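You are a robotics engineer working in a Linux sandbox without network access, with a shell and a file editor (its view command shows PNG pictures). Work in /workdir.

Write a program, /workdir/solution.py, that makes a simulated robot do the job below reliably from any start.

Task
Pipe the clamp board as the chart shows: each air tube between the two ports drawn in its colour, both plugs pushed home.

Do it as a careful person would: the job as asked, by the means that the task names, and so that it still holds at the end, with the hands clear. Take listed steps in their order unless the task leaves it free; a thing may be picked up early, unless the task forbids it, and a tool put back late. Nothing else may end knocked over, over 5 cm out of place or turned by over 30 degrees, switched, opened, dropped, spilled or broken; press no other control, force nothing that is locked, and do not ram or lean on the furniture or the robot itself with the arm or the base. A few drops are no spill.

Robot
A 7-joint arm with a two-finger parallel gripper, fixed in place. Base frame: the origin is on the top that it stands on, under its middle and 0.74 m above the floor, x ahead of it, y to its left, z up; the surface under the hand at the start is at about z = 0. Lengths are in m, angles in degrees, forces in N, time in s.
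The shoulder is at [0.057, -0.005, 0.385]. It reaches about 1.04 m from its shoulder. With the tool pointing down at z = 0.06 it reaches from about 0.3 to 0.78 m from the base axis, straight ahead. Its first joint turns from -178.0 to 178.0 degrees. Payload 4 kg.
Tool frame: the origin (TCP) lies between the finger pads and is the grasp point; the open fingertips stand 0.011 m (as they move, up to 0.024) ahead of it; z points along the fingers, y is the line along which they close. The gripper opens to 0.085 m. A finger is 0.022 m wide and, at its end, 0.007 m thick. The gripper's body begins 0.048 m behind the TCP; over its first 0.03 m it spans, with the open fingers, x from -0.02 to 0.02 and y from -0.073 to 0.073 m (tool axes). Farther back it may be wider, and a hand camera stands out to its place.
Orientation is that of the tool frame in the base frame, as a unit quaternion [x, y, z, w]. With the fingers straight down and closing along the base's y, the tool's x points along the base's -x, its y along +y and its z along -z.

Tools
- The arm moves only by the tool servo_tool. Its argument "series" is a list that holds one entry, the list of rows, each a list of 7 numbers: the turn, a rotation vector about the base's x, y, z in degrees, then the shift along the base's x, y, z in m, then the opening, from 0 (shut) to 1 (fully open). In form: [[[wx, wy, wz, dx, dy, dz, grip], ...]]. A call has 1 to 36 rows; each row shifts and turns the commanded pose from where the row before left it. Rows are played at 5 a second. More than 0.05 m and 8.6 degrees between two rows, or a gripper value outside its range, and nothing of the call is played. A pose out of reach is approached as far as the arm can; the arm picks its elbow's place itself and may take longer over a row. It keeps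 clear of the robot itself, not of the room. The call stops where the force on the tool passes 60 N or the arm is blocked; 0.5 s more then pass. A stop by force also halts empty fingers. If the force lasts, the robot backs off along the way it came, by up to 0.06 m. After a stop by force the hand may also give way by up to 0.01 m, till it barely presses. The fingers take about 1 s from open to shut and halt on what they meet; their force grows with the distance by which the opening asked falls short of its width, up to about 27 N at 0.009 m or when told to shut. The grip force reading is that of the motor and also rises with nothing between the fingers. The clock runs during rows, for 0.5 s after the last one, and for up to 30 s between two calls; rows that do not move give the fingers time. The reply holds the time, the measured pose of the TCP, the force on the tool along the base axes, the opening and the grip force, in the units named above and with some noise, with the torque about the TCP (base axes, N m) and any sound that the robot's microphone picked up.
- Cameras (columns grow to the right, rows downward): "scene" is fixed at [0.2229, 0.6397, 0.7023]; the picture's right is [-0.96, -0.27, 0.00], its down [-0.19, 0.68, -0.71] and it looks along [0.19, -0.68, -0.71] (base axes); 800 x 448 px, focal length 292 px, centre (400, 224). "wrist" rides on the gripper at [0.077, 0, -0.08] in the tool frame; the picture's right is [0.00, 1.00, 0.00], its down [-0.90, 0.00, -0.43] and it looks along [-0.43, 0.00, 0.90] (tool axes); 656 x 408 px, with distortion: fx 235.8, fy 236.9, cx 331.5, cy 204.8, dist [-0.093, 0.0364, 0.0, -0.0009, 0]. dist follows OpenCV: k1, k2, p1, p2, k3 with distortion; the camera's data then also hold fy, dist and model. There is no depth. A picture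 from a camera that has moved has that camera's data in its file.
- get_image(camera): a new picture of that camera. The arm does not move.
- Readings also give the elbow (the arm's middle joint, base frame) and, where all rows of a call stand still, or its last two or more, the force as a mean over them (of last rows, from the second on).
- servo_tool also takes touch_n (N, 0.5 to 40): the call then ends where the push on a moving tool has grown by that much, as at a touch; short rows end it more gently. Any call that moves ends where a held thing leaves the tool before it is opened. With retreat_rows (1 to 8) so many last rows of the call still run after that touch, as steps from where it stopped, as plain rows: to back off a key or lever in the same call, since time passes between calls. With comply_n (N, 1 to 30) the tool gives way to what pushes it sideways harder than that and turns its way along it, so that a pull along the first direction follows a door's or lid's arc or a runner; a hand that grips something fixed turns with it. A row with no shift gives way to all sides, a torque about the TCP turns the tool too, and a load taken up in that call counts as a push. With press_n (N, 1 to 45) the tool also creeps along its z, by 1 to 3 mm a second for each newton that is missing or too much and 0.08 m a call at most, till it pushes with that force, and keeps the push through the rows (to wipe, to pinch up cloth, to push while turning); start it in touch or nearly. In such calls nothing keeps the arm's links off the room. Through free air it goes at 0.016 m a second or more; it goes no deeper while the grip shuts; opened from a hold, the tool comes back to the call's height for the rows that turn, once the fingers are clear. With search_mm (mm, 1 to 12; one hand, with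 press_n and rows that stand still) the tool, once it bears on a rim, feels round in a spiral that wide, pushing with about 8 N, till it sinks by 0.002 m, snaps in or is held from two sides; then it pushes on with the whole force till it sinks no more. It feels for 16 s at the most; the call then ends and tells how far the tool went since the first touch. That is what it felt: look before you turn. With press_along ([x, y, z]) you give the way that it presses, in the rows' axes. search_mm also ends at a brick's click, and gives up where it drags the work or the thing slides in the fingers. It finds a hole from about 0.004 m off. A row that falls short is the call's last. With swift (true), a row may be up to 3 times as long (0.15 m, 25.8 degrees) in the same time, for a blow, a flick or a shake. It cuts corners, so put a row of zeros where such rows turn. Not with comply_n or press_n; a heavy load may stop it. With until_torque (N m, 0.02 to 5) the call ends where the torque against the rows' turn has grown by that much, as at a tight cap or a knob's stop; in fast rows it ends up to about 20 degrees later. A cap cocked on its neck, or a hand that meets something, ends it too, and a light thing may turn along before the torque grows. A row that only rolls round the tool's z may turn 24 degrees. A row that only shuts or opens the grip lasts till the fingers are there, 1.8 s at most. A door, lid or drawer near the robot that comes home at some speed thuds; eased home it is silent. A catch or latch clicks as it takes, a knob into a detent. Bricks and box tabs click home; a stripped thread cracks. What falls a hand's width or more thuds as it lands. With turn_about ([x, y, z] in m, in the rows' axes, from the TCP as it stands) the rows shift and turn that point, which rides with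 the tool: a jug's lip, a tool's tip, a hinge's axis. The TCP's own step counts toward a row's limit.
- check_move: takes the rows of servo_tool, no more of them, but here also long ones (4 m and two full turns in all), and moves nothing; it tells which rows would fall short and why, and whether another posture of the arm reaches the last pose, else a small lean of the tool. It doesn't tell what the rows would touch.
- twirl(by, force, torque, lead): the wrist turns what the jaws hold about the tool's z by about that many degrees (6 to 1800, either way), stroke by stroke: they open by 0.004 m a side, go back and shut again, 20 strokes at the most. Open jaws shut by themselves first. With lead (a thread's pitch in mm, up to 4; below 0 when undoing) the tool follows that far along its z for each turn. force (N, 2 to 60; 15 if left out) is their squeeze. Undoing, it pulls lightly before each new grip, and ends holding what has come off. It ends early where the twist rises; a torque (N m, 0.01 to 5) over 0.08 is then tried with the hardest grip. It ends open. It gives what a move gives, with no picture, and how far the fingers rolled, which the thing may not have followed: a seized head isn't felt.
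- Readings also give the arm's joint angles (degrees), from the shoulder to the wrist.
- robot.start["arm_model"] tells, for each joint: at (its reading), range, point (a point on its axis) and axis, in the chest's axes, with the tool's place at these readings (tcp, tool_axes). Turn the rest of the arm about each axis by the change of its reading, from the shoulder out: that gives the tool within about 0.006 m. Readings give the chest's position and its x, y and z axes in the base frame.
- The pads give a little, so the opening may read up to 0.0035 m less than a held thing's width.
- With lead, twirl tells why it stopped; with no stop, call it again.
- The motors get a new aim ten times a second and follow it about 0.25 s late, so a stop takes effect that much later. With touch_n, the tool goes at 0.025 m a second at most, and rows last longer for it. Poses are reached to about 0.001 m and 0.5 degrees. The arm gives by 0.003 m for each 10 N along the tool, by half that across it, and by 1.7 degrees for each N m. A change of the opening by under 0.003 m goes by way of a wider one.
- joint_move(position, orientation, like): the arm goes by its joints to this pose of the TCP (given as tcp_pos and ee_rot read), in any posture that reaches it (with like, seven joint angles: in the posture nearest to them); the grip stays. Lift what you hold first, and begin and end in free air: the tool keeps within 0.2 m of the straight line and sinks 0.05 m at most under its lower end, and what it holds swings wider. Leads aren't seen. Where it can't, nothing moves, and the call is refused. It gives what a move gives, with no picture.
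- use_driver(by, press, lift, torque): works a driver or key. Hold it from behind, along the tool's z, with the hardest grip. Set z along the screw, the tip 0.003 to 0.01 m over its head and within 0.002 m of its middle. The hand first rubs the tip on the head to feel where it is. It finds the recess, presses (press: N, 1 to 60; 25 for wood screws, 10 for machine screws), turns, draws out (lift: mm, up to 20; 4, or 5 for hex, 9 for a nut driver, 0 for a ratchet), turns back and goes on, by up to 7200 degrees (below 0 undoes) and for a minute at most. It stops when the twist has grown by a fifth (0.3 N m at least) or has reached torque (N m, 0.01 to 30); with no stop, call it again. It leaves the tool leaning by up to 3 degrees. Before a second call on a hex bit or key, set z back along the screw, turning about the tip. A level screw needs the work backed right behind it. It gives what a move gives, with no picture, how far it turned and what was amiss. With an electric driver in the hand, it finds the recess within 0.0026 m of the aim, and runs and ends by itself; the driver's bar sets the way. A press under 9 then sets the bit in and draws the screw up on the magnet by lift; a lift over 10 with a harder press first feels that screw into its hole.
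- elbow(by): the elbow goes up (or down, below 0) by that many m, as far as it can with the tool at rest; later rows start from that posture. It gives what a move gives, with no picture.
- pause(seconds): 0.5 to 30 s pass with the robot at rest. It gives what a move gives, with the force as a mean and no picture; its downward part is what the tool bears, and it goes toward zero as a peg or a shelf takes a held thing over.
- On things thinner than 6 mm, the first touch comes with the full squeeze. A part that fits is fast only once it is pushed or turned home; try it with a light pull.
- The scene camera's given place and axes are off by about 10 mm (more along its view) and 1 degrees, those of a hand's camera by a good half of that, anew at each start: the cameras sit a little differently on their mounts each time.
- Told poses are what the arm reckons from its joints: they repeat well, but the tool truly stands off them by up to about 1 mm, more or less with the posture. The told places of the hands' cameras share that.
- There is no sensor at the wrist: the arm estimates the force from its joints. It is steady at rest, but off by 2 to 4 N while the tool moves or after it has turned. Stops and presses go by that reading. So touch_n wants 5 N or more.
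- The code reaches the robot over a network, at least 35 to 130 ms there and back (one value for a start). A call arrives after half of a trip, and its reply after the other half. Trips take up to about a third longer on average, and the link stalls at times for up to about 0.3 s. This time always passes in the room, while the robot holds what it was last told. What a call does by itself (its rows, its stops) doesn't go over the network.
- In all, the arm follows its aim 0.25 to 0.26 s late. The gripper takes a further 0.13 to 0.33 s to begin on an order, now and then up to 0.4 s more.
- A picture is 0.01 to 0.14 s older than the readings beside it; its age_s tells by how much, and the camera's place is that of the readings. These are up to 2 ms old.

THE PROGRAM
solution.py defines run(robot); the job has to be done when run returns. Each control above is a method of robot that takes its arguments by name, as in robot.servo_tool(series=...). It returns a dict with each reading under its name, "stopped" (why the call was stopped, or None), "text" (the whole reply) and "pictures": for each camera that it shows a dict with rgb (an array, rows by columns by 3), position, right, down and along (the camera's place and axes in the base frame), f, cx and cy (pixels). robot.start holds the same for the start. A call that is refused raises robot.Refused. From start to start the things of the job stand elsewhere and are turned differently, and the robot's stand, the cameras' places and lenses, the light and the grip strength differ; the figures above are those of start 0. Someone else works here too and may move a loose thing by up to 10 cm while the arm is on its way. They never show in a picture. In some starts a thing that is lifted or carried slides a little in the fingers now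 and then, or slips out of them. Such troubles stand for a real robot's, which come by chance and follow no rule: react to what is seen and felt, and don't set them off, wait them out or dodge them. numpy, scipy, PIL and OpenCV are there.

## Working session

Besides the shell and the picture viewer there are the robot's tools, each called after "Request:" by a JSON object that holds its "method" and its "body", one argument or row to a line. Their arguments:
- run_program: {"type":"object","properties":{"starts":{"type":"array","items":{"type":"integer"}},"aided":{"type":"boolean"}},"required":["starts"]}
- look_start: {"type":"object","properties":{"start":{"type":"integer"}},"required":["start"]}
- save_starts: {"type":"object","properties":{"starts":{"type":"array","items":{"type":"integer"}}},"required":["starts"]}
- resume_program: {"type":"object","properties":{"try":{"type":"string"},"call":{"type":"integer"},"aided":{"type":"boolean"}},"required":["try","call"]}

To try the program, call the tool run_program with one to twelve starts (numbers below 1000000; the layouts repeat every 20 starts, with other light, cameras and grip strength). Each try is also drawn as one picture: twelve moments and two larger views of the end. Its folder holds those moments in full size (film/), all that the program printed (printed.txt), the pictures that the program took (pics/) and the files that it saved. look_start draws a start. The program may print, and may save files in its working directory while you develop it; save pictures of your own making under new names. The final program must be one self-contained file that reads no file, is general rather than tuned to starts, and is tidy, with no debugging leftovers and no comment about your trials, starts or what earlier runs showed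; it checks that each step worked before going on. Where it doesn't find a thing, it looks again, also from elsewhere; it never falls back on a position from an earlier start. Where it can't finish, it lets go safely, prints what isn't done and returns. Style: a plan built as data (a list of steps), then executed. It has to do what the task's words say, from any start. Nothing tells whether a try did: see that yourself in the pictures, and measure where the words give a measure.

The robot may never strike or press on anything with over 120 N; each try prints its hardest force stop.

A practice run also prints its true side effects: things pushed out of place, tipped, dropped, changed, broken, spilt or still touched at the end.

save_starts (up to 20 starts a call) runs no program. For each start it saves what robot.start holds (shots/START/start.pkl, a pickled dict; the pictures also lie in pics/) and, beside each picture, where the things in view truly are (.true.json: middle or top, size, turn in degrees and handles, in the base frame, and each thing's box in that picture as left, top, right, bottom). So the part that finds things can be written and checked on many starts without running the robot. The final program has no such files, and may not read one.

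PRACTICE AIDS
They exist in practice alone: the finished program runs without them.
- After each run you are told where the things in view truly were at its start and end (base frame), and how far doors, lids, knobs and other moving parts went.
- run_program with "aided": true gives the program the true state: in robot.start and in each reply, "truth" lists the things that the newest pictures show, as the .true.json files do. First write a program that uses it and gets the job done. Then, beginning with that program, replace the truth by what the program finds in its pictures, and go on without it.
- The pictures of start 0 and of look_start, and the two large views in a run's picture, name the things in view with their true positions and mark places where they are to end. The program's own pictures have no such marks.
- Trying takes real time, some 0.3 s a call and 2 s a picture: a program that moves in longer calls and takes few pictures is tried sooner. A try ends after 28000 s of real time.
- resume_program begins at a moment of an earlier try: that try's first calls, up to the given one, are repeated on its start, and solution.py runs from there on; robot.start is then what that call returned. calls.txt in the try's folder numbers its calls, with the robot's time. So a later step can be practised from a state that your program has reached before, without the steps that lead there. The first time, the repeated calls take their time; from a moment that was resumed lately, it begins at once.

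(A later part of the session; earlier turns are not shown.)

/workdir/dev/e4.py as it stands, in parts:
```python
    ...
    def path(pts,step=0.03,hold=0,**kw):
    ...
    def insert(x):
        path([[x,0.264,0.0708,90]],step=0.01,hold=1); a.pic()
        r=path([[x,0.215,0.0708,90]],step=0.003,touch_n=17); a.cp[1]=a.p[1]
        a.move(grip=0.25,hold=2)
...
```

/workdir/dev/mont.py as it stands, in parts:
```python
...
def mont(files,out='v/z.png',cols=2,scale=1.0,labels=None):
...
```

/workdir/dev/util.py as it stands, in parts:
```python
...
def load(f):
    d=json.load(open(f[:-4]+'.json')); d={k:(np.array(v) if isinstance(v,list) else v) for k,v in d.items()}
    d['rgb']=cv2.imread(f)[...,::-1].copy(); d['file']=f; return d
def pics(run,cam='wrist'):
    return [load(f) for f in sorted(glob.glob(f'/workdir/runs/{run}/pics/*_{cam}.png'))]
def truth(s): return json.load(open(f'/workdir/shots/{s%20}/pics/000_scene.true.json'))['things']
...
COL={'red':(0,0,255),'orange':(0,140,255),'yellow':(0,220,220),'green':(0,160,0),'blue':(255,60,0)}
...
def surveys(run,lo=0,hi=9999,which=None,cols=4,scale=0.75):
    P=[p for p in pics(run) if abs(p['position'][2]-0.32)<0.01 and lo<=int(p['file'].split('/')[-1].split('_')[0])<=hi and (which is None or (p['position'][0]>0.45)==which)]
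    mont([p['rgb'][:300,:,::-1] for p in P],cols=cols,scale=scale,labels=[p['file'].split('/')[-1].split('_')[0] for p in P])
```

```bash
cd /workdir && cat src/g_job.py; cat dev/build.py dev/util.py dev/restore.py dev/x2.py
```

```text
# ---------------------------------------------------------------- the job

Lane = namedtuple("Lane", "end out")  # a straight place for a tube: u of its far end, and v


class Job:
    """The steps of the job, and what has been learnt about the scene."""

    def __init__(self, robot):
        self.arm, self.camera = Arm(robot), Camera(robot)
        self.board = None
        self.chart = {}
        self.lanes = {}
        self.seated = set()

    # ---- getting about and looking

    def facing_board(self, u, v, z, turn=0.0, pitch=0.0):
        return Pose(self.board.at(u, v, z), self.board.angle + 90 + turn, pitch)

    def travel(self, pose):
        """Goes to a pose by way of a height that clears the tubes."""
        here = self.arm.pose
        self.arm.move(*([here.at_height(0.11)] if here.place[2] < 0.1 else []), pose, wait=1)

    def look_from(self, pose):
        self.travel(pose)
        return self.camera.look()

    def survey(self):
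        """All tubes in front of the board, each from the view that shows it best."""
        spots = [self.facing_board(u, 0.10, 0.24) for u in (0.36, -0.01)]
        spots.sort(key=lambda spot: np.linalg.norm(spot.place - self.arm.pose.place))
        sightings = [tube for spot in spots for tube in find_tubes(self.look_from(spot), self.board).values()]
        sightings.sort(key=lambda tube: min(tube.length, TUBE_LENGTH - 0.005)
                       - 0.1 * np.linalg.norm(tube.points.mean(axis=0) - tube.view.told_place))
        return {tube.colour: tube for tube in sightings}

    # ---- the board and its chart

    def locate_board(self):
        arm = self.arm
        arm.move(arm.pose.at_height(0.43))
        for bearing in (40, 60, 15, -15, -45, 90):
            goal = Pose(np.array([*FIRST_AXIS, 0.43]) + 0.5 * level(bearing), bearing + 50)
            arm.move(goal, wait=1)
            view = self.camera.look()
            steps = np.arange(-0.15, 0.15, 0.005)
            self.camera.balance(view, grid(goal.at_height(0).place, level(0), steps, level(90), steps))
            self.board = find_board(view)
            if self.board:
                break
        else:
            raise Trouble("the board was not found")
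        arm.move(self.facing_board(0.235, 0.1, 0.43), self.facing_board(0.45, 0.06, 0.15))
        views = []
        for u, turn, pitch in ((0.45, 0, 0), (0.35, 0, -35), (0.31, -40, -10), (0.21, 0, 0),
                               (0.13, 40, -10), (0.11, 0, -35), (0.04, 0, 0)):
            arm.move(self.facing_board(u, 0.06, 0.09, turn, pitch), wait=1)
            views.append(self.camera.look())
        self.board = calibrate(self.camera, views, self.board)
        self.board.depth = table_depth(view, self.board)

    def study_chart(self):
        for u, v in ((0.235, -0.13), (0.22, -0.09), (0.25, -0.17)):
            front = self.facing_board(u, 0.06, 0.42)
            self.arm.move(front, self.facing_board(u, v, 0.42), wait=1)
            chart = read_chart(self.camera.look(), self.board)
            self.arm.move(front)
            if chart:
                break
        else:
            raise Trouble("the chart could not be read")
        self.use_chart(chart)

    def use_chart(self, chart):
        """Orders tubes and ports from the board's far end; the first tube gets the outermost lane."""
        self.chart = {colour: chart[colour][::-1] for colour in sorted(chart, key=lambda c: -max(chart[c]))}
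        outs = min(self.board.depth, 0.3) * np.array([0.86, 0.72, 0.575, 0.43, 0.285])
        self.lanes = {colour: Lane(end, out) for colour, end, out in zip(self.chart, (0.17, 0.135, 0.1, 0.065, 0.03), outs)}
        LOG("chart", self.chart, self.board.depth)

    # ---- gripping

    def come_down(self, pose):
        """Lowers the fingers to a pose, feeling their way at the end."""
        arm = self.arm
        above = pose.shifted(-0.012 * pose.axes[:, 2])
        arm.move(above, step=0.015, wait=1)
        arm.settle(above)
        if arm.move(pose, step=0.004, touch=12)["stopped"] and arm.pose.place[2] > pose.place[2] + 0.0015:
            raise Trouble("something is under the fingers")

    def grip_at(self, pose, least, most):
        self.come_down(pose)
        self.arm.set_grip(0.0)
        if not least < self.arm.gap < most:
            raise Trouble("the fingers did not close on one tube")

    def let_go(self):
        """Opens the fingers, near the table if they hold something, and lifts the hand."""
        arm = self.arm
        if arm.grip == 0 and arm.gap > 0.002 and arm.pose.place[2] > 0.05:
            u, v, z = self.board.local(arm.pose.place)
            arm.move(arm.pose._replace(place=self.board.at(u, max(v, 0.07), z)), step=0.01, touch=20)
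            arm.move(arm.pose.at_height(0.04), step=0.005, touch=10)
        if arm.grip < AJAR:
            arm.set_grip(AJAR)
        arm.move(arm.pose.at_height(max(arm.pose.place[2], 0.12)), step=0.025)

    # ---- laying the loose tubes side by side

    def in_the_way(self, lane, tubes):
        line = np.array([self.board.at(lane.end - back, lane.out, 0) for back in np.arange(-0.012, 0.41, 0.004)])
        return [tube for tube in tubes if tube.distance(line).min() < 0.014]

    def in_lane(self, tube):
        lane = self.lanes[tube.colour]
        u, v, _ = self.board.local(tube.points).T
        return tube.length > TUBE_LENGTH - 0.02 and np.abs(v - lane.out).max() < 0.021 and -0.02 < u[-1] < lane.end + 0.025

    def hand_on_tube(self, tube, index):
        turn = self.board.angle + (heading(tube.tangents[index]) - self.board.angle + 35) % 180 - 35
        return Pose(tube.points[index], turn).at_height(self.board.origin[2] + FINGER_LENGTH)

    def best_hold(self, tube, others, wanted):
        """The point of a tube, near the wanted length from its near end, with room for the fingers."""
        scores = {}
        for index in range(4, len(tube.points) - 4, 2):
            pose = self.hand_on_tube(tube, index)
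            gap = finger_room(pose, others)
            if gap > 0.005 and room_for(pose, self.board) > 0.004:
                scores[index] = 15 * min(gap, 0.012) - abs(index * Tube.STEP - wanted)
        return max(scores, key=scores.get, default=None)

    def best_rake(self, tube, others):
        """The pose with the shut fingers behind a tube that lies too near the board to be gripped."""
        board, options = self.board, []
        for index, pitch in itertools.product(range(4, len(tube.points) - 4, 2), (-15, -25, -35)):
            u, v, _ = board.local(tube.points[index])
            pose = self.facing_board(u, v - 0.009 - 0.012 * abs(tube.tangents[index] @ board.out), 0.0005, 0, pitch)
            pose = pose.shifted(-pose.axes @ [0.011, 0, FINGER_LENGTH])
            if v < 0.07 and room_for(pose, board) > 0.004:
                gap = finger_room(pose, others)
                options.append((15 * min(gap, 0.01) - abs(index * Tube.STEP - tube.length / 2) + pitch / 1000, pose))
        return max(options, key=lambda option: option[0])[1] if options else None

    def look_again(self, tube, pose):
        """Looks at a tube from above a pose; gives how far it is off sideways there."""
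        near = find_tubes(self.look_from(pose), self.board, [tube.colour]).get(tube.colour)
        index = np.linalg.norm(tube.points - pose.at_height(0).place, axis=1).argmin()
        if near is None or near.distance(tube.points[index]) > 0.008:
            raise Trouble("the tube is not where it was")
        misses = near.points - tube.points[index]
        side = np.cross(UP, tube.tangents[index])
        return side * (misses[np.linalg.norm(misses, axis=1).argmin()] @ side)

    def rake(self, tube, pose):
        """Draws a tube away from the board with the shut fingers."""
        board, arm = self.board, self.arm
        LOG("rake", tube.colour, pose)
        arm.grip = 0.0
        self.travel(pose.shifted(-0.1 * pose.axes[:, 2]))
        self.come_down(pose)
        reach = 0.085 - board.local(pose.place + FINGER_LENGTH * pose.axes[:, 2])[1]
        arm.move(arm.pose.shifted(reach * board.out + 0.0005 * UP), step=0.005, touch=20)
        arm.move(arm.pose.shifted(0.03 * UP - 0.004 * board.out), arm.pose.at_height(0.12), step=0.025)
        arm.grip = AJAR

    def take_tube(self, tube, index):
        pose = self.hand_on_tube(tube, index)
        self.arm.grip = AJAR
        self.grip_at(pose.shifted(self.look_again(tube, pose.at_height(0.11))), 0.002, 0.0112)

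    def move_tube(self, tube, index, lane):
        """Takes a tube at one of its points and lays it in a lane: carried by its middle, or drawn along."""
        board, arm = self.board, self.arm
        self.take_tube(tube, index)
        held = index * Tube.STEP
        if board.local(tube.points[0])[1] < board.local(tube.points[-1])[1]:
            held += max(TUBE_LENGTH - tube.length, 0)
        u, v, _ = board.local(arm.pose.place)
        last_u = max(lane.end - (TUBE_LENGTH - held), -0.18)
        LOG("move", tube.colour, "held", held, "from", u, v, "to", last_u, lane)
        under_ports = np.clip(0.02 - board.local(tube.points)[:, 1].min(), 0, max(0.2 - v, 0))
        start = arm.pose.shifted(under_ports * board.out + 0.01 * UP)
        if abs(held - TUBE_LENGTH / 2) < 0.03 and under_ports < 0.025:
            turn = arm.pose.turn - wrap(heading(tube.points[-1] - tube.points[0]) - board.angle)
            path = [start.at_height(0.17), Pose(board.at(last_u, lane.out, 0.17), turn)]
        else:
            turn = arm.pose.turn - wrap(heading(tube.tangents[index]) - board.angle)
            if held < TUBE_LENGTH / 2:
                entry = max(u - 0.1, last_u + 0.1)
            else:
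                entry, last_u = min(u + 0.05, 0.2), min(max(last_u, u + 0.12 + 2 * under_ports), 0.35)
            path = [start.at_height(0.07), Pose(board.at(entry, lane.out, 0.09), turn),
                    Pose(board.at(last_u, lane.out, 0.06), turn)]
        arm.move(start, *path, Pose(board.at(last_u, lane.out, FINGER_LENGTH + 0.008), turn), step=0.025)
        self.let_go()

    def place_for(self, tube, others, astray):
        """A tube's own lane if that is free, else the freest other place; and the tubes that are in its lane."""
        own = self.lanes[tube.colour]
        for end in np.linspace(own.end, 0.03, 5):
            blockers = self.in_the_way(Lane(end, own.out), [other for other in astray if other is not tube])
            if not blockers:
                return Lane(end, own.out), []

        def cost(lane):
            met = self.in_the_way(lane, others)
            return (sum(1 if other in astray and other not in blockers else 5 for other in met) + abs(lane.out - own.out)
                    + 5 * any(self.lanes[other.colour].out == lane.out for other in blockers))

        spare = [Lane(end, lane.out) for end in (0.1, 0.2, 0.3, 0.45) for lane in self.lanes.values()]
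        return min(spare, key=cost), blockers

    def next_move(self, tubes, tries):
        """The next action toward the lanes, with its tube and arguments; None when all lie well."""
        astray = [tube for colour, tube in tubes.items()
                  if self.seated.isdisjoint(self.chart[colour]) and not self.in_lane(tube)]
        rest = {tube: [other for other in tubes.values() if other is not tube] for tube in astray}
        places = {tube: self.place_for(tube, rest[tube], astray) for tube in astray}
        options = []
        for tube, (lane, blockers) in places.items():
            cost = 10 * sum(tube.lies_under(other) for other in rest[tube]) + tries.count(tube.colour) - 2 * lane.out
            if blockers:
                hinders = any(tube in places[other][1] or other.lies_under(tube) for other in blockers)
                cost += 3 if hinders else 8
            index = self.best_hold(tube, rest[tube], TUBE_LENGTH / 2)
            LOG("   option", tube.colour, "len", tube.length, self.board.local(tube.points[[0, len(tube.points) // 2, -1]])[:, :2].ravel(), "cost", cost, index, [b.colour for b in blockers])
            if tries.count(tube.colour) >= 5:
                continue
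            if index is not None:
                options.append((cost, self.move_tube, tube, (index, lane)))
            elif (pose := self.best_rake(tube, rest[tube])) is not None:
                options.append((cost + 1.5, self.rake, tube, (pose,)))
        return min(options, key=lambda option: option[0])[1:] if options else None

    def lay_out(self):
        tries = []
        while (move := self.next_move(self.survey(), tries)) is not None:
            action, tube, arguments = move
            tries.append(tube.colour)
            try:
                action(tube, *arguments)
            except Trouble as trouble:
                print(f"Moving the {tube.colour} tube: {trouble}.")
                LOG("TROUBLE", trouble)
                self.let_go()

    # ---- plugging in

    def hand_on_plug(self, plug):
        pose = Pose(plug.behind(0.0175), wrap(heading(-plug.way), self.board.angle + 80),
                    -np.degrees(np.arcsin(plug.way[2])))
        return pose.shifted(-(FINGER_LENGTH - SLEEVE_RADIUS) * pose.axes[:, 2])

    def in_hand(self, colour, held):
        """Where the hand camera sees the held plug, in tool axes."""
        place, axes = self.arm.pose.place, self.arm.axes
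        plug, wrong = fit_plug([self.camera.look()], colour, Plug(place + axes @ held.front, axes @ held.way))
        seen = Plug((plug.front - place) @ axes, plug.way @ axes)
        LOG("in hand", seen.front, seen.way, wrong)
        return seen

    def take_plug(self, colour):
        """Grips a tube's next free plug by its sleeve and gives its pose in tool axes."""
        board, arm = self.board, self.arm
        tube = self.survey().get(colour)
        if tube is None:
            raise Trouble("the tube is not to be seen")
        used = [board.ports[number] for number in self.chart[colour] if number in self.seated]
        plug = max(tube.plugs(), key=lambda end: np.linalg.norm(end.front - used[0])) if used else tube.plugs()[1]
        over = self.hand_on_plug(plug).at_height(0.115)
        side = over.axes[:, 1] * np.sign(over.axes[:, 1] @ board.out)
        arm.grip = AJAR
        views = [self.look_from(over.shifted(shift * side)) for shift in (0.055, 0.0)][::-1]
        near = find_tubes(views[0], board, [colour]).get(colour)
        ends = [end for end in near.plugs() if np.linalg.norm(end.front - plug.front) < 0.04] if near else []
        if not ends:
            raise Trouble("the plug is not where it was")
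        plug, wrong = fit_plug(views, colour, raise_plug(views, colour, ends[0]))
        LOG("plug", colour, plug.front, plug.way, wrong)
        arm.move(self.hand_on_plug(plug).shifted(0.03 * UP), wait=1)
        views.append(self.camera.look())
        plug, wrong = fit_plug(views, colour, plug)
        LOG("plug", colour, plug.front, plug.way, wrong)
        if wrong > 0.12:
            raise Trouble("the plug is not seen clearly")
        height = board.local(plug.behind(0.0175))[2]
        if height < SLEEVE_RADIUS + 0.002 and board.local(plug.front)[1] < board.depth:
            plug = plug.changed(np.array([0, 0, SLEEVE_RADIUS - height, 0, 0]))
        self.grip_at(self.hand_on_plug(plug), 0.008, 0.0112)
        flat = np.array([1, 0, 1])
        held = Plug((plug.front - arm.pose.place) @ arm.axes * flat, unit(plug.way @ arm.axes * flat))
        LOG("held", held.front, held.way)
        self.in_hand(colour, held)
        return held

    def push_in(self, colour, number, held):
        board, arm = self.board, self.arm

        def at_depth(depth):
            pose = Pose(board.ports[number] - depth * board.out, board.angle + 90)
            return pose.shifted(-pose.axes @ held.behind(-STEM_LENGTH))

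        def depth():
            return (at_depth(0).place - arm.pose.place) @ board.out

        arm.move(at_depth(-0.006), step=0.015, wait=1)
        arm.settle(at_depth(-0.006))
        self.in_hand(colour, held)
        arm.move(at_depth(0.008), step=0.003, touch=15)
        LOG("depth", depth())
        if depth() < 0.003:
            arm.move(at_depth(-0.02), step=0.005)
            raise Trouble("the plug missed the bore")
        reply = arm.move(arm.pose.shifted(-0.024 * board.out), step=0.003, touch=17)
        LOG("depth", depth(), reply.get("heard"))
        if depth() < STEM_LENGTH - 0.002:
            raise Trouble("the plug did not go home")
        self.seated.add(number)
        if not reply["stopped"]:
            arm.move(arm.pose.shifted(0.014 * board.out), step=0.005)
        arm.set_grip(AJAR)
        self.let_go()


def attempt(job, action, arguments):
    for _ in range(3):
        try:
            action(*arguments)
            return True
        except Trouble as trouble:
            print(action.__name__, arguments, trouble)
            LOG("TROUBLE", action.__name__, arguments, trouble)
            job.let_go()
    return False


def run(robot):
    job = Job(robot)
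    for action in (job.locate_board, job.study_chart, job.lay_out):
        attempt(job, action, ())
    for colour, numbers in job.chart.items():
        for number in numbers:
            attempt(job, job.connect, (colour, number))
    job.survey()
    print(sorted(job.seated))
import glob,sys,re
def build(final=False,extra=None,out='/workdir/solution.py'):
    s=''.join(open(f).read() for f in sorted(glob.glob('/workdir/src/[a-y]_*.py')))
    if final:
        s=''.join(l for l in s.splitlines(True) if not l.lstrip().startswith('LOG(') and not l.rstrip().endswith('#DEV'))
    else:
        s+='''

np.set_printoptions(suppress=True, linewidth=220, precision=4)
_LOG = {"file": None, "t": 0}
def LOG(*a):
    import sys
    a = [round(float(x), 4) if isinstance(x, (float, np.floating)) else x for x in a]
    if _LOG["file"] is None:
        _LOG["file"] = open("log.txt", "a")
    print("%6.1f" % _LOG["t"], *a, file=_LOG["file"], flush=True)
'''
        if extra: s+='\n\n'+open('/workdir/dev/restore.py').read()+'\n\n'+open(extra).read()
    open(out,'w').write(s)
if __name__=='__main__':
    build(final='final' in sys.argv, extra=next((a for a in sys.argv[1:] if a.endswith('.py')),None))
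import json,glob,os,sys,numpy as np,cv2,pickle
sys.path.insert(0,'/workdir/dev'); sys.path.insert(0,'/workdir')
from mont import mont
np.set_printoptions(suppress=True,linewidth=200,precision=4)
def load(f):
    d=json.load(open(f[:-4]+'.json')); d={k:(np.array(v) if isinstance(v,list) else v) for k,v in d.items()}
    d['rgb']=cv2.imread(f)[...,::-1].copy(); d['file']=f; return d
def pics(run,cam='wrist'):
    return [load(f) for f in sorted(glob.glob(f'/workdir/runs/{run}/pics/*_{cam}.png'))]
def truth(s): return json.load(open(f'/workdir/shots/{s%20}/pics/000_scene.true.json'))['things']
S7=[1,2,4,5,9,11,12,14,15,17]
def sol():
    import build,importlib
    build.build(out='/workdir/dev/soldev.py')
    import soldev; soldev._LOG['file']=sys.stdout
    return soldev
COL={'red':(0,0,255),'orange':(0,140,255),'yellow':(0,220,220),'green':(0,160,0),'blue':(255,60,0)}
def draw(v,tubes,k=1):
    im=cv2.resize(np.clip(v.rgb,0,255).astype('u1')[...,::-1],None,fx=k,fy=k,interpolation=cv2.INTER_CUBIC)
    for t in tubes.values():
        uv=((v.project(t.points)+.5)*k-.5)
        cv2.polylines(im,[np.rint(uv*16).astype('i4')],False,(0,0,0),1,cv2.LINE_AA,4)
        for e in uv[[0,-1]]: cv2.circle(im,tuple(np.rint(e).astype(int).tolist()),5,COL[t.colour],1)
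    return im
def surveys(run,lo=0,hi=9999,which=None,cols=4,scale=0.75):
    P=[p for p in pics(run) if abs(p['position'][2]-0.32)<0.01 and lo<=int(p['file'].split('/')[-1].split('_')[0])<=hi and (which is None or (p['position'][0]>0.45)==which)]
    mont([p['rgb'][:300,:,::-1] for p in P],cols=cols,scale=scale,labels=[p['file'].split('/')[-1].split('_')[0] for p in P])
def restore(robot, run, seated=()):
    import re
    L = open(f"/workdir/runs/{run}/log.txt").read()
    g = np.array(re.search(r"calibrate.*\[(.*)\]", L).group(1).split(), float)
    job = Job(robot)
    job.camera.mount = g[:6]
    job.board = Board(g[6:9], np.degrees(g[9])); job.board.depth = 0.26
    import glob, json
    f = sorted(glob.glob(f"/workdir/runs/{run}/pics/*_wrist.png"))[1]
    d = json.load(open(f[:-4] + ".json")); d["rgb"] = cv2.imread(f)[..., ::-1]
    steps = np.arange(-0.15, 0.15, 0.005)
    job.camera.balance(View(d, job.camera), grid(np.array([.44, .32, 0]), level(0), steps, level(90), steps))
    job.use_chart({'yellow': [7, 9], 'red': [4, 8], 'green': [5, 6], 'blue': [1, 3], 'orange': [0, 2]})
    job.seated = set(seated)
    job.arm.grip = 0.0 if job.arm.gap < 0.012 else AJAR
    return job


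def tru(job, colour):
    T = job.arm.robot.get_image(camera="scene")["truth"]
    T = T["things"] if isinstance(T, dict) else T
    return sorted(t["centre"] for t in T if t["name"] == colour + " tube plug")
def run(robot):
    job = restore(robot, "009_start5"); arm = job.arm
    P = lambda x, y, z, t, p=0: Pose(np.array([x, y, z]), t, p)
    held = job.take_plug("yellow")
    def show(tag): print(tag, tru(job, "yellow")[0])
    arm.move(arm.pose.at_height(0.07), P(0.52, 0.38, 0.07, 165), P(0.69, 0.33, 0.07, 165), step=0.025); show("drag")
    for k in range(1, 6):
        arm.move(P(0.69 + 0.04 * k / 5, 0.33 - 0.06 * k / 5, 0.07, 165 - 15 * k)); show(f" step {k}")
    for t in (80, 70):
        arm.move(P(0.73, 0.27, 0.07, t)); show(f" over {t}")
    def reset(z, y=0.33, t=165):
        arm.move(P(0.69, 0.33, 0.15, 170), P(0.6, 0.33, 0.3, 180), P(0.6, 0.36, 0.3, 175), P(0.69, y, z, t), step=0.025); show("reset")
    reset(0.07); arm.move(P(0.73, 0.27, 0.07, 90), step=0.025); show("fast z.07")
    reset(0.10); arm.move(P(0.73, 0.27, 0.10, 90), step=0.004); show("slow z.10")
    reset(0.04); arm.move(P(0.73, 0.27, 0.04, 90), step=0.004); show("slow z.04"); arm.move(P(0.73, 0.27, 0.07, 90), step=0.01); show("  up")
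    reset(0.07); arm.move(P(0.73, 0.27, 0.07, 90), step=0.004); show("slow z.07")
    robot.pause(seconds=20); show("20 s later")
```

View /workdir/start0/pics/000_scene.png

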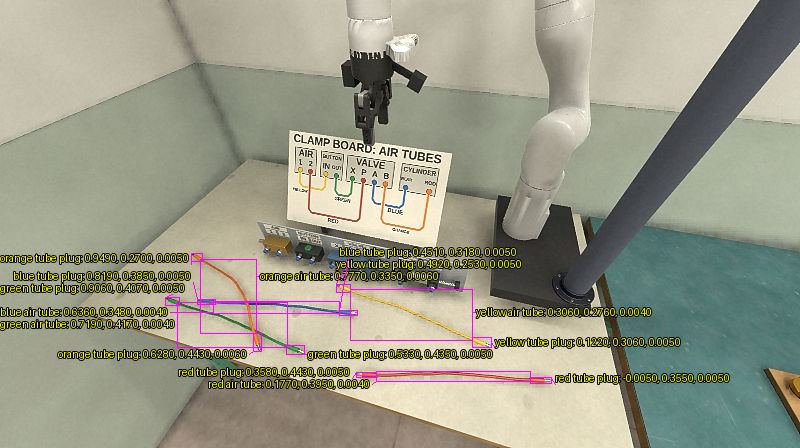

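```bash
cd /workdir && ls v runs/008_start1 runs/009_start9 | head -80; cat dev/x1.py; cat dev/mont.py; cat shots/0/pics/000_scene.true.json | python3 -c "
import json,sys
d=json.load(sys.stdin)
for t in d['things']: print({k:v for k,v in t.items() if k!='box'})
" | cut -c1-260
```

```text
runs/008_start1:
calls.txt
film
film.png
log.txt
pics
printed.txt
solution.py

runs/009_start9:
calls.txt
film
film.png
log.txt
pics
printed.txt
solution.py

v:
scene0.png
scene12.png
scene18.png
scene6.png
wrist0.png
wrist12.png
wrist18.png
wrist6.png
y.png
z.png
def run(robot):
    job = Job(robot)
    for action in (job.locate_board, job.study_chart, job.lay_out):
        attempt(job, action, ())
import sys,cv2,numpy as np
def mont(files,out='v/z.png',cols=2,scale=1.0,labels=None):
    ims=[cv2.imread(f) if isinstance(f,str) else f for f in files]
    h=max(i.shape[0] for i in ims); w=max(i.shape[1] for i in ims)
    o=[]
    for k,(f,i) in enumerate(zip(files,ims)):
        c=np.zeros((h,w,3),np.uint8); c[:i.shape[0],:i.shape[1]]=i
        if scale!=1: c=cv2.resize(c,None,fx=scale,fy=scale,interpolation=cv2.INTER_CUBIC if scale>1 else cv2.INTER_AREA)
        t=labels[k] if labels else (f.split('/')[-1][:-4] if isinstance(f,str) else str(k))
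        cv2.putText(c,str(t),(3,14),0,0.5,(0,0,255),1); o.append(c)
    while len(o)%cols: o.append(o[0]*0)
    cv2.imwrite(out,np.vstack([np.hstack(o[j:j+cols]) for j in range(0,len(o),cols)]))
if __name__=='__main__': mont(sys.argv[3:],cols=int(sys.argv[1]),scale=float(sys.argv[2]))
{'name': 'green air tube', 'centre': [0.719, 0.417, 0.004], 'corners': [[0.553, 0.433, 0.005], [0.886, 0.409, 0.005], [0.886, 0.409, 0.005], [0.553, 0.433, 0.005]], 'top_z': 0.005}
{'name': 'green tube plug', 'centre': [0.906, 0.407, 0.005], 'size': [0.01, 0.01, 0.044], 'yaw': -38.0, 'tilt': 90, 'foot_top_z': [0.0, 0.01]}
{'name': 'green tube plug', 'centre': [0.533, 0.435, 0.005], 'size': [0.01, 0.01, 0.044], 'yaw': 62.0, 'tilt': 90, 'foot_top_z': [0.0, 0.01]}
{'name': 'red air tube', 'centre': [0.177, 0.395, 0.004], 'corners': [[0.014, 0.359, 0.005], [0.014, 0.359, 0.005], [0.339, 0.438, 0.005], [0.339, 0.438, 0.005]], 'top_z': 0.005}
{'name': 'red tube plug', 'centre': [0.358, 0.443, 0.005], 'size': [0.01, 0.01, 0.044], 'yaw': -72.0, 'tilt': 90, 'foot_top_z': [0.0, 0.01]}
{'name': 'red tube plug', 'centre': [-0.005, 0.355, 0.005], 'size': [0.01, 0.01, 0.044], 'yaw': 97.0, 'tilt': 90, 'foot_top_z': [0.0, 0.01]}
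{'name': 'orange air tube', 'centre': [0.777, 0.335, 0.006], 'corners': [[0.643, 0.429, 0.008], [0.93, 0.275, 0.005], [0.93, 0.275, 0.005], [0.643, 0.429, 0.008]], 'top_z': 0.01}
{'name': 'orange tube plug', 'centre': [0.949, 0.27, 0.005], 'size': [0.01, 0.01, 0.044], 'yaw': 76.0, 'tilt': 90, 'foot_top_z': [0.0, 0.01]}
{'name': 'orange tube plug', 'centre': [0.628, 0.443, 0.006], 'size': [0.01, 0.01, 0.044], 'yaw': 166.0, 'tilt': 84, 'foot_top_z': [-0.002, 0.013]}
{'name': 'yellow air tube', 'centre': [0.306, 0.276, 0.004], 'corners': [[0.142, 0.303, 0.005], [0.472, 0.256, 0.005], [0.472, 0.256, 0.005], [0.142, 0.303, 0.005]], 'top_z': 0.005}
{'name': 'yellow tube plug', 'centre': [0.492, 0.253, 0.005], 'size': [0.01, 0.01, 0.044], 'yaw': -92.0, 'tilt': 90, 'foot_top_z': [0.0, 0.01]}
{'name': 'yellow tube plug', 'centre': [0.122, 0.306, 0.005], 'size': [0.01, 0.01, 0.044], 'yaw': 77.0, 'tilt': 90, 'foot_top_z': [0.0, 0.01]}
{'name': 'blue air tube', 'centre': [0.636, 0.348, 0.004], 'corners': [[0.471, 0.321, 0.005], [0.471, 0.321, 0.005], [0.8, 0.382, 0.005], [0.8, 0.382, 0.005]], 'top_z': 0.005}
{'name': 'blue tube plug', 'centre': [0.819, 0.385, 0.005], 'size': [0.01, 0.01, 0.044], 'yaw': -66.0, 'tilt': 90, 'foot_top_z': [0.0, 0.01]}
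{'name': 'blue tube plug', 'centre': [0.451, 0.318, 0.005], 'size': [0.01, 0.01, 0.044], 'yaw': 87.0, 'tilt': 90, 'foot_top_z': [0.0, 0.01]}
```

```bash
cd /workdir && ls runs/008_start1/film runs/008_start1/pics | tail -30; cat runs/008_start1/printed.txt | head -30; cat runs/008_start9/printed.txt | head; cat runs/010_start5/printed.txt; python3 -c "
import sys; sys.path.insert(0,'dev')
from util import *
surveys('008_start1',lo=0,which=True,cols=3,scale=0.8)
"
```

```text
460_wrist.json
460_wrist.png
469_wrist.json
469_wrist.png
471_wrist.json
471_wrist.png
475_wrist.json
475_wrist.png
477_wrist.json
477_wrist.png
481_wrist.json
481_wrist.png
483_wrist.json
483_wrist.png
487_wrist.json
487_wrist.png
489_wrist.json
489_wrist.png
494_wrist.json
494_wrist.png
496_wrist.json
496_wrist.png
500_wrist.json
500_wrist.png
502_wrist.json
502_wrist.png
506_wrist.json
506_wrist.png
508_wrist.json
508_wrist.png
connect ('green', 5) the fingers did not close on one tube
connect ('green', 5) the fingers did not close on one tube
connect ('blue', 3) the hand does not get to its place
connect ('blue', 3) the hand does not get to its place
connect ('blue', 3) the hand does not get to its place
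connect ('blue', 1) the hand does not get to its place
connect ('blue', 1) the hand does not get to its place
connect ('blue', 1) the hand does not get to its place
connect ('orange', 2) the tube is not to be seen
connect ('orange', 2) the tube is not to be seen
connect ('orange', 2) the tube is not to be seen
connect ('orange', 0) the tube is not to be seen
connect ('orange', 0) the tube is not to be seen
connect ('orange', 0) the tube is not to be seen
[4, 5, 6, 7, 8, 9]
connect ('yellow', 7) the fingers did not close on one tube
connect ('yellow', 7) a move stopped: stopped in row 2: the held thing left the tool; the commanded pose is now the measured one
connect ('green', 5) the fingers did not close on one tube
connect ('green', 5) the fingers did not close on one tube
connect ('green', 5) something is under the fingers
connect ('blue', 3) something is under the fingers
connect ('blue', 3) something is under the fingers
connect ('blue', 3) something is under the fingers
connect ('blue', 1) something is under the fingers
connect ('blue', 1) something is under the fingers
drag [0.339, 0.421, 0.009]
 step 1 [0.354, 0.427, 0.006]
 step 2 [0.374, 0.432, 0.005]
 step 3 [0.396, 0.434, 0.005]
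 step 4 [0.424, 0.439, 0.005]
 step 5 [0.46, 0.449, 0.005]
 over 80 [0.474, 0.456, 0.005]
 over 70 [0.494, 0.463, 0.005]
reset [0.338, 0.413, 0.005]
fast z.07 [0.458, 0.439, 0.005]
reset [0.36, 0.456, 0.005]
slow z.10 [0.47, 0.458, 0.005]
reset [0.354, 0.467, 0.005]
slow z.04 [0.455, 0.456, 0.005]
  up [0.464, 0.459, 0.005]
reset [0.698, 0.327, 0.051]
slow z.07 [0.732, 0.26, 0.05]
20 s later [0.732, 0.26, 0.05]
```

View /workdir/v/z.png

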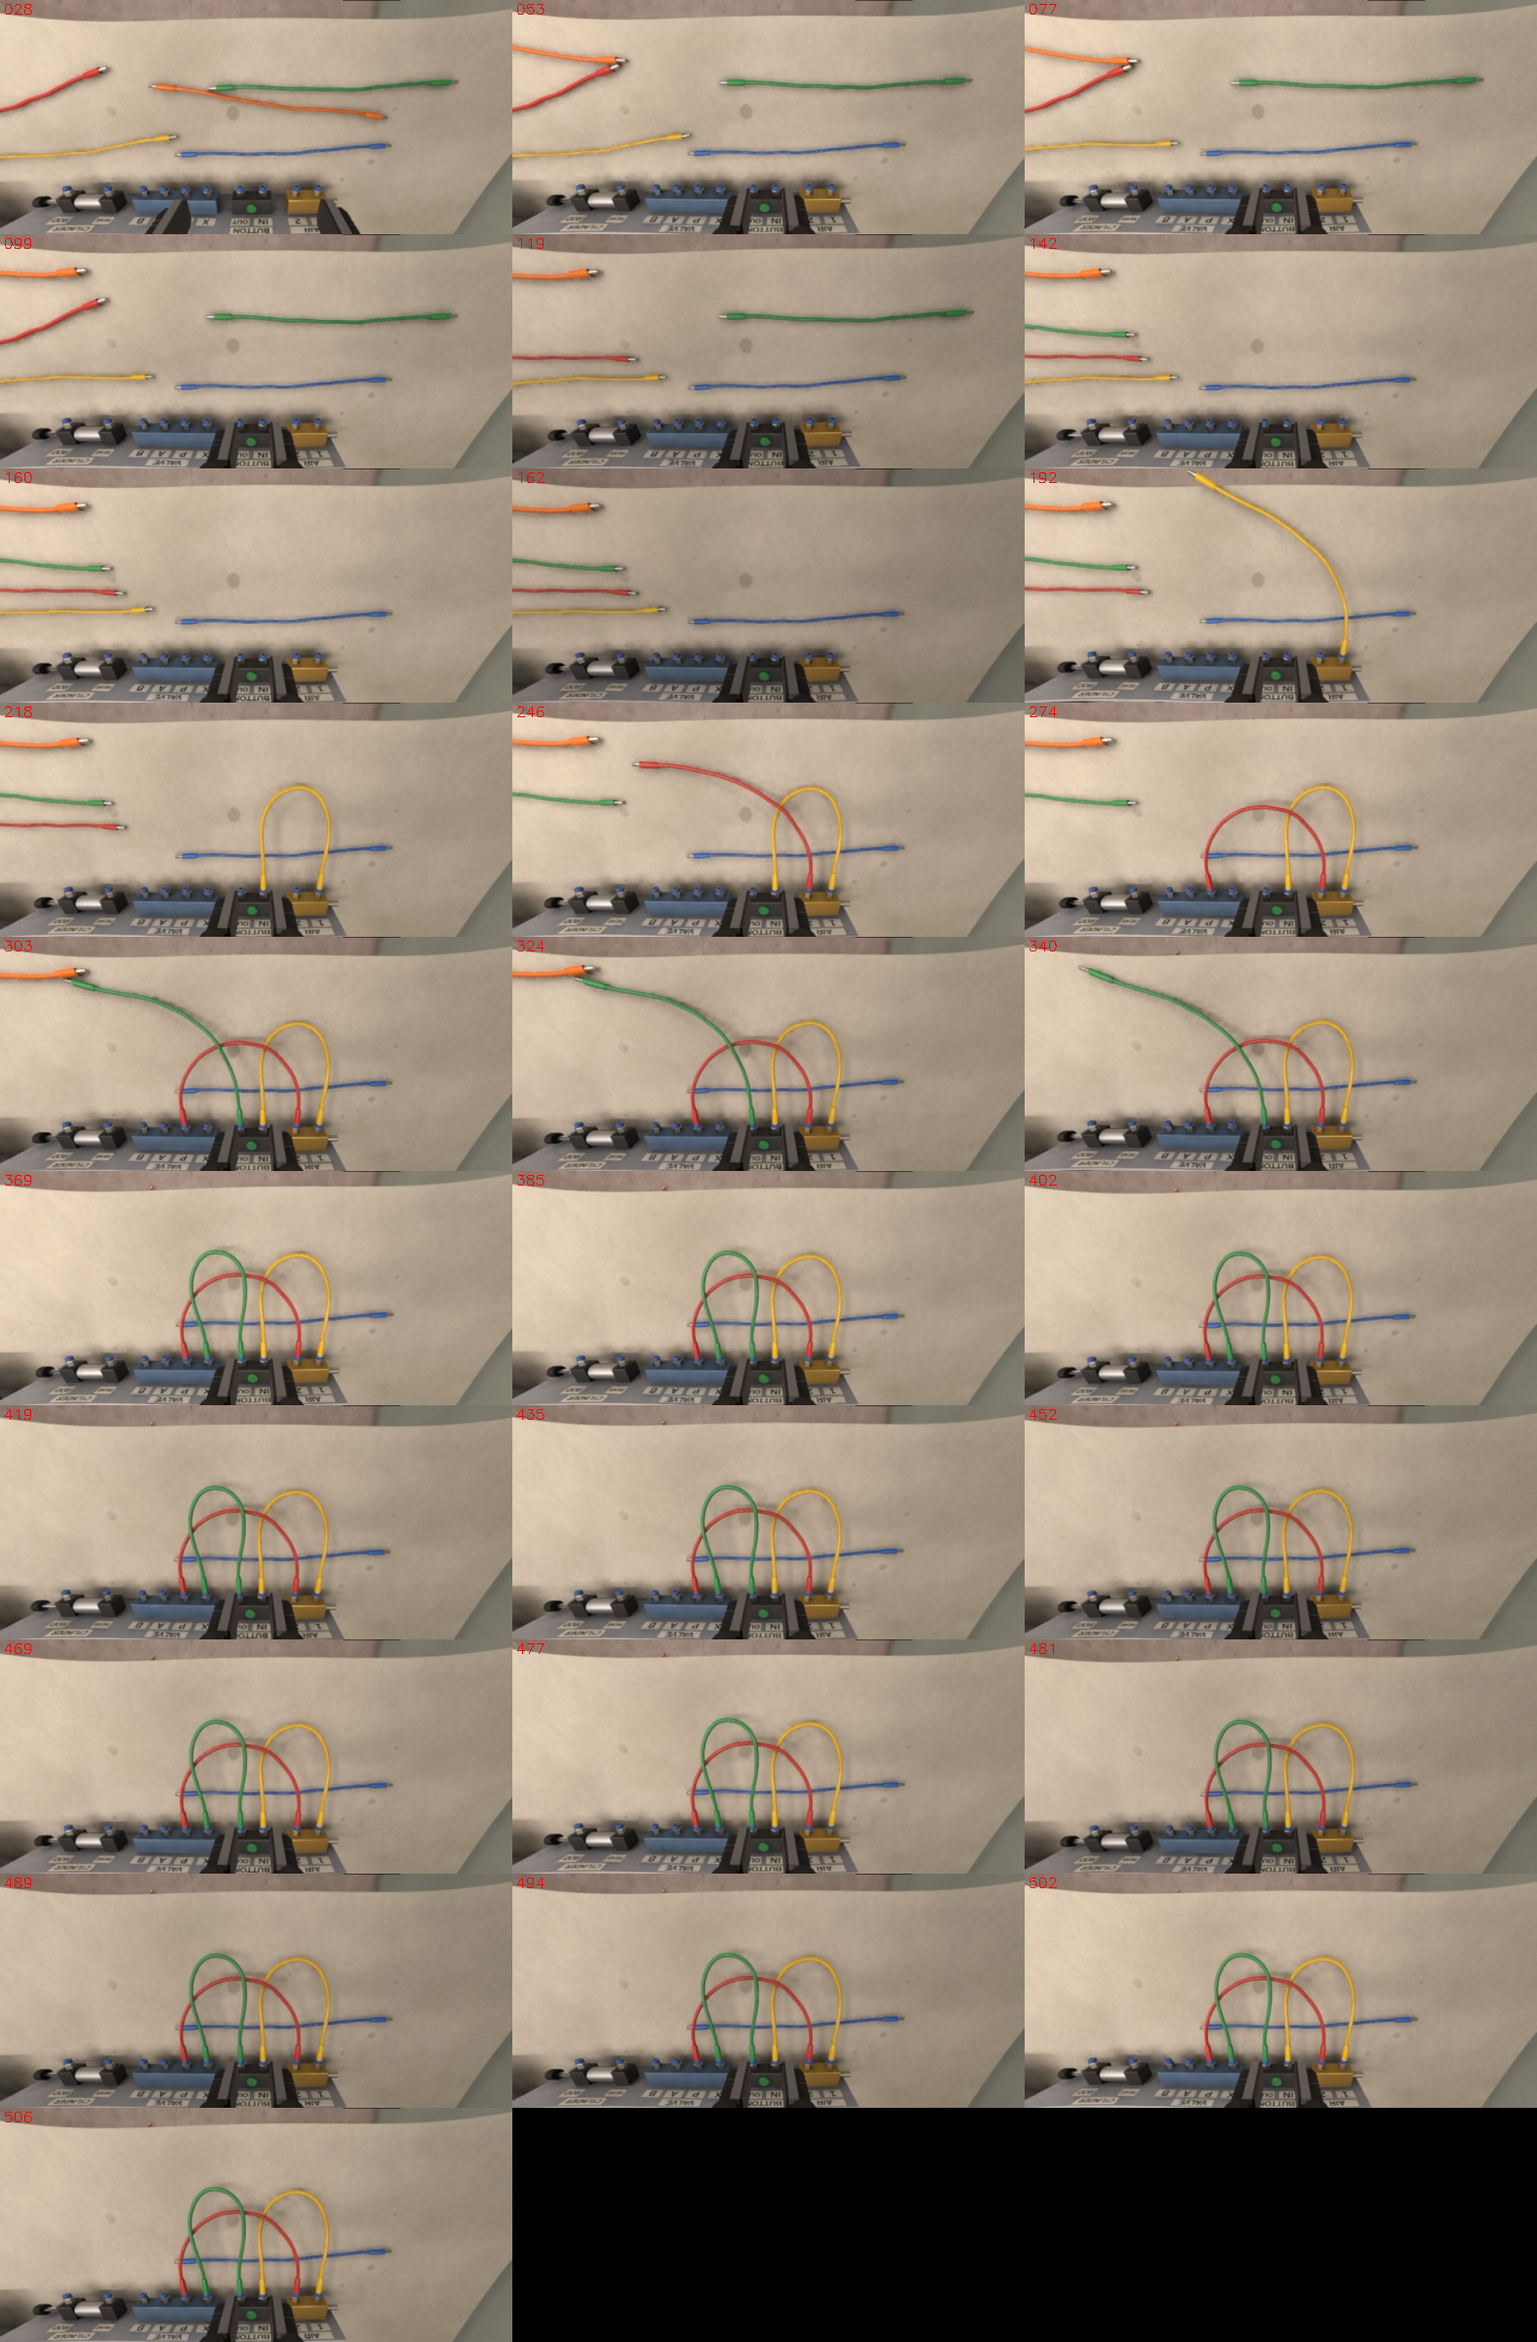

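```bash
cd /workdir && grep -n -B3 -A3 "snap" runs/008_start1/log.txt | cut -c1-210 | sed 's/elbow.*//' | head -24; python3 -c "
import sys; sys.path.insert(0,'dev')
from util import *
for s in range(20):
    T=truth(s)
    for c in COL:
        P=sorted(t['centre'][:2] for t in T if t['name']==c+' tube plug'); m=[t['centre'][:2] for t in T if t['name']==c+' air tube']
        A=np.array(P+m)
        if A[:,1].min()<0.255 or np.hypot(A[:,0]-.06,A[:,1]).min()>0.66 or A[:,1].max()<.285 or len(A)<3: print(s,c,P[:1],m,P[1:])
"
```

```text
147- 217.0 in hand [-0.0208  0.0001  0.0211] [-0.9895  0.0093 -0.144 ] 0.0015
148- 218.8       at [0.7299 0.2557 0.0689] 90.0 0.6 F [3.7, 3.6, -0.8] gap 0.01   15
149- 218.8 depth 0.0046
150: 220.9       at [0.7295 0.2459 0.0698] 90.8 2.0 F [4.6, 18.5, -5.9] gap 0.01  snap 17
151: 220.9 depth 0.0144 snap
152- 222.9       at [0.7296 0.2461 0.0698] 90.6 2.0 F [-0.7, 0.0, 0.3] gap 0.0225   
153- 224.0       at [0.7296 0.2461 0.0698] 90.6 2.0 F [-0.4, 0.0, 0.1] gap 0.0225   
154- 225.2       at [0.7296 0.2283 0.1198] 89.8 0.4 F [0.3, -1.0, -0.3] gap 0.0225   
--
170- 249.1 in hand [-0.0215 -0.0001  0.0222] [-0.9943 -0.016  -0.1054] 0.0012
171- 250.9       at [0.6301 0.2551 0.0703] 90.0 0.5 F [-0.6, 4.7, 0.4] gap 0.0095   15
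172- 250.9 depth 0.0048
173: 253.3       at [0.63   0.2464 0.0703] 90.1 1.0 F [0.6, 2.0, -0.9] gap 0.0095 stopped in row 8: the force on the tool changed by as much as was asked; the commanded pose now lies on the row's line, as far a
174: 253.3 depth 0.0135 snap
175- 254.9       at [0.63   0.2455 0.0703] 90.2 0.3 F [-0.3, -0.1, 0.1] gap 0.0225   
176- 256.0       at [0.63   0.2455 0.0702] 90.2 0.3 F [-0.2, 0.0, 0.2] gap 0.0225   
177- 256.9       at [0.6303 0.246  0.1198] 90.2 -0.0 F [0.7, -0.1, -1.6] gap 0.0225   
--
195- 282.6 in hand [-0.0218 -0.0002  0.0225] [-0.9936 -0.0119 -0.1121] 0.0
196- 284.4       at [0.6896 0.2561 0.0697] 90.3 0.6 F [2.1, 5.6, -2.6] gap 0.0095   15
197- 284.4 depth 0.0043
198: 286.5       at [0.6892 0.2465 0.0701] 90.8 1.9 F [2.9, 18.2, -6.1] gap 0.0095  snap 17
199: 286.5 depth 0.0139 snap
200- 288.5       at [0.6892 0.2466 0.0702] 90.8 2.0 F [-0.7, -0.8, -0.2] gap 0.0225   
0 orange [[0.628, 0.443]] [[0.777, 0.335]] [[0.949, 0.27]]
0 yellow [[0.122, 0.306]] [[0.306, 0.276]] [[0.492, 0.253]]
2 orange [[0.439, 0.282]] [[0.625, 0.265]] [[0.812, 0.256]]
2 yellow [[-0.007, 0.252]] [[0.18, 0.25]] [[0.367, 0.257]]
2 blue [[0.58, 0.321]] [[0.735, 0.219]] [[0.906, 0.146]]
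3 blue [[0.557, 0.25]] [[0.74, 0.209]] [[0.924, 0.176]]
4 orange [[0.552, 0.222]] [[0.73, 0.281]] [[0.906, 0.346]]
4 yellow [[0.081, 0.28]] [[0.266, 0.256]] [[0.453, 0.241]]
4 blue [[0.585, 0.337]] [[0.735, 0.233]] [[0.911, 0.179]]
5 orange [[0.44, 0.256]] [[0.627, 0.256]] [[0.814, 0.264]]
5 green [[0.558, 0.445]] [[0.743, 0.415]] [[0.928, 0.394]]
6 orange [[0.595, 0.367]] [[0.778, 0.328]] []
6 yellow [[0.119, 0.245]] [[0.296, 0.307]] [[0.47, 0.376]]
6 blue [[0.453, 0.28]] [[0.637, 0.248]] [[0.823, 0.225]]
7 orange [[0.516, 0.28]] [[0.703, 0.277]] [[0.89, 0.281]]
7 green [[0.563, 0.456]] [[0.747, 0.422]] [[0.932, 0.396]]
8 blue [[0.595, 0.294]] [[0.779, 0.264]] [[0.965, 0.241]]
10 yellow [[0.116, 0.243]] [[0.303, 0.247]] [[0.49, 0.258]]
11 red [[0.009, 0.379]] [[0.184, 0.312]] [[0.361, 0.252]]
11 yellow [[0.114, 0.281]] [[0.298, 0.245]] [[0.483, 0.218]]
11 blue [[0.513, 0.298]] [[0.695, 0.256]] [[0.879, 0.223]]
12 orange [[0.443, 0.241]] [[0.629, 0.254]] [[0.816, 0.271]]
13 orange [[0.521, 0.266]] [[0.707, 0.247]] [[0.894, 0.235]]
14 orange [[0.514, 0.358]] [[0.692, 0.301]] [[0.872, 0.252]]
14 yellow [[0.094, 0.232]] [[0.281, 0.229]] [[0.468, 0.234]]
14 blue [[0.551, 0.306]] [[0.729, 0.251]] [[0.91, 0.203]]
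15 green [[0.611, 0.397]] [[0.787, 0.335]] [[0.968, 0.29]]
15 blue [[0.553, 0.285]] [[0.719, 0.204]] [[0.866, 0.09]]
16 yellow [[-0.014, 0.246]] [[0.172, 0.232]] [[0.359, 0.226]]
16 blue [[0.5, 0.271]] [[0.68, 0.221]] [[0.862, 0.179]]
17 yellow [[0.15, 0.109]] [[0.301, 0.205]] [[0.479, 0.247]]
17 green [[0.641, 0.432]] [[0.796, 0.334]] [[0.973, 0.283]]
17 blue [[0.526, 0.327]] [[0.707, 0.28]] [[0.89, 0.24]]
18 orange [[0.462, 0.274]] [[0.649, 0.263]] [[0.836, 0.261]]
19 red [[0.209, 0.41]] [[0.363, 0.308]] [[0.536, 0.24]]
19 blue [[0.561, 0.323]] [[0.742, 0.275]] [[0.924, 0.236]]
```

```bash
cd /workdir && python3 -c "
import sys; sys.path.insert(0,'dev')
from util import *
ims=[]
for r in ['009_start14','009_start15','009_start17']:
    P=pics(r); S=[p for p in P if abs(p['position'][2]-0.32)<0.01]
    ims+=[P[0]['rgb'][...,::-1] if P[0]['position'][2]>0.5 else P[1]['rgb'][...,::-1]]+[p['rgb'][...,::-1] for p in S[:2]]
mont(ims,cols=3,scale=0.85)
"
```

```text
(no output)
```

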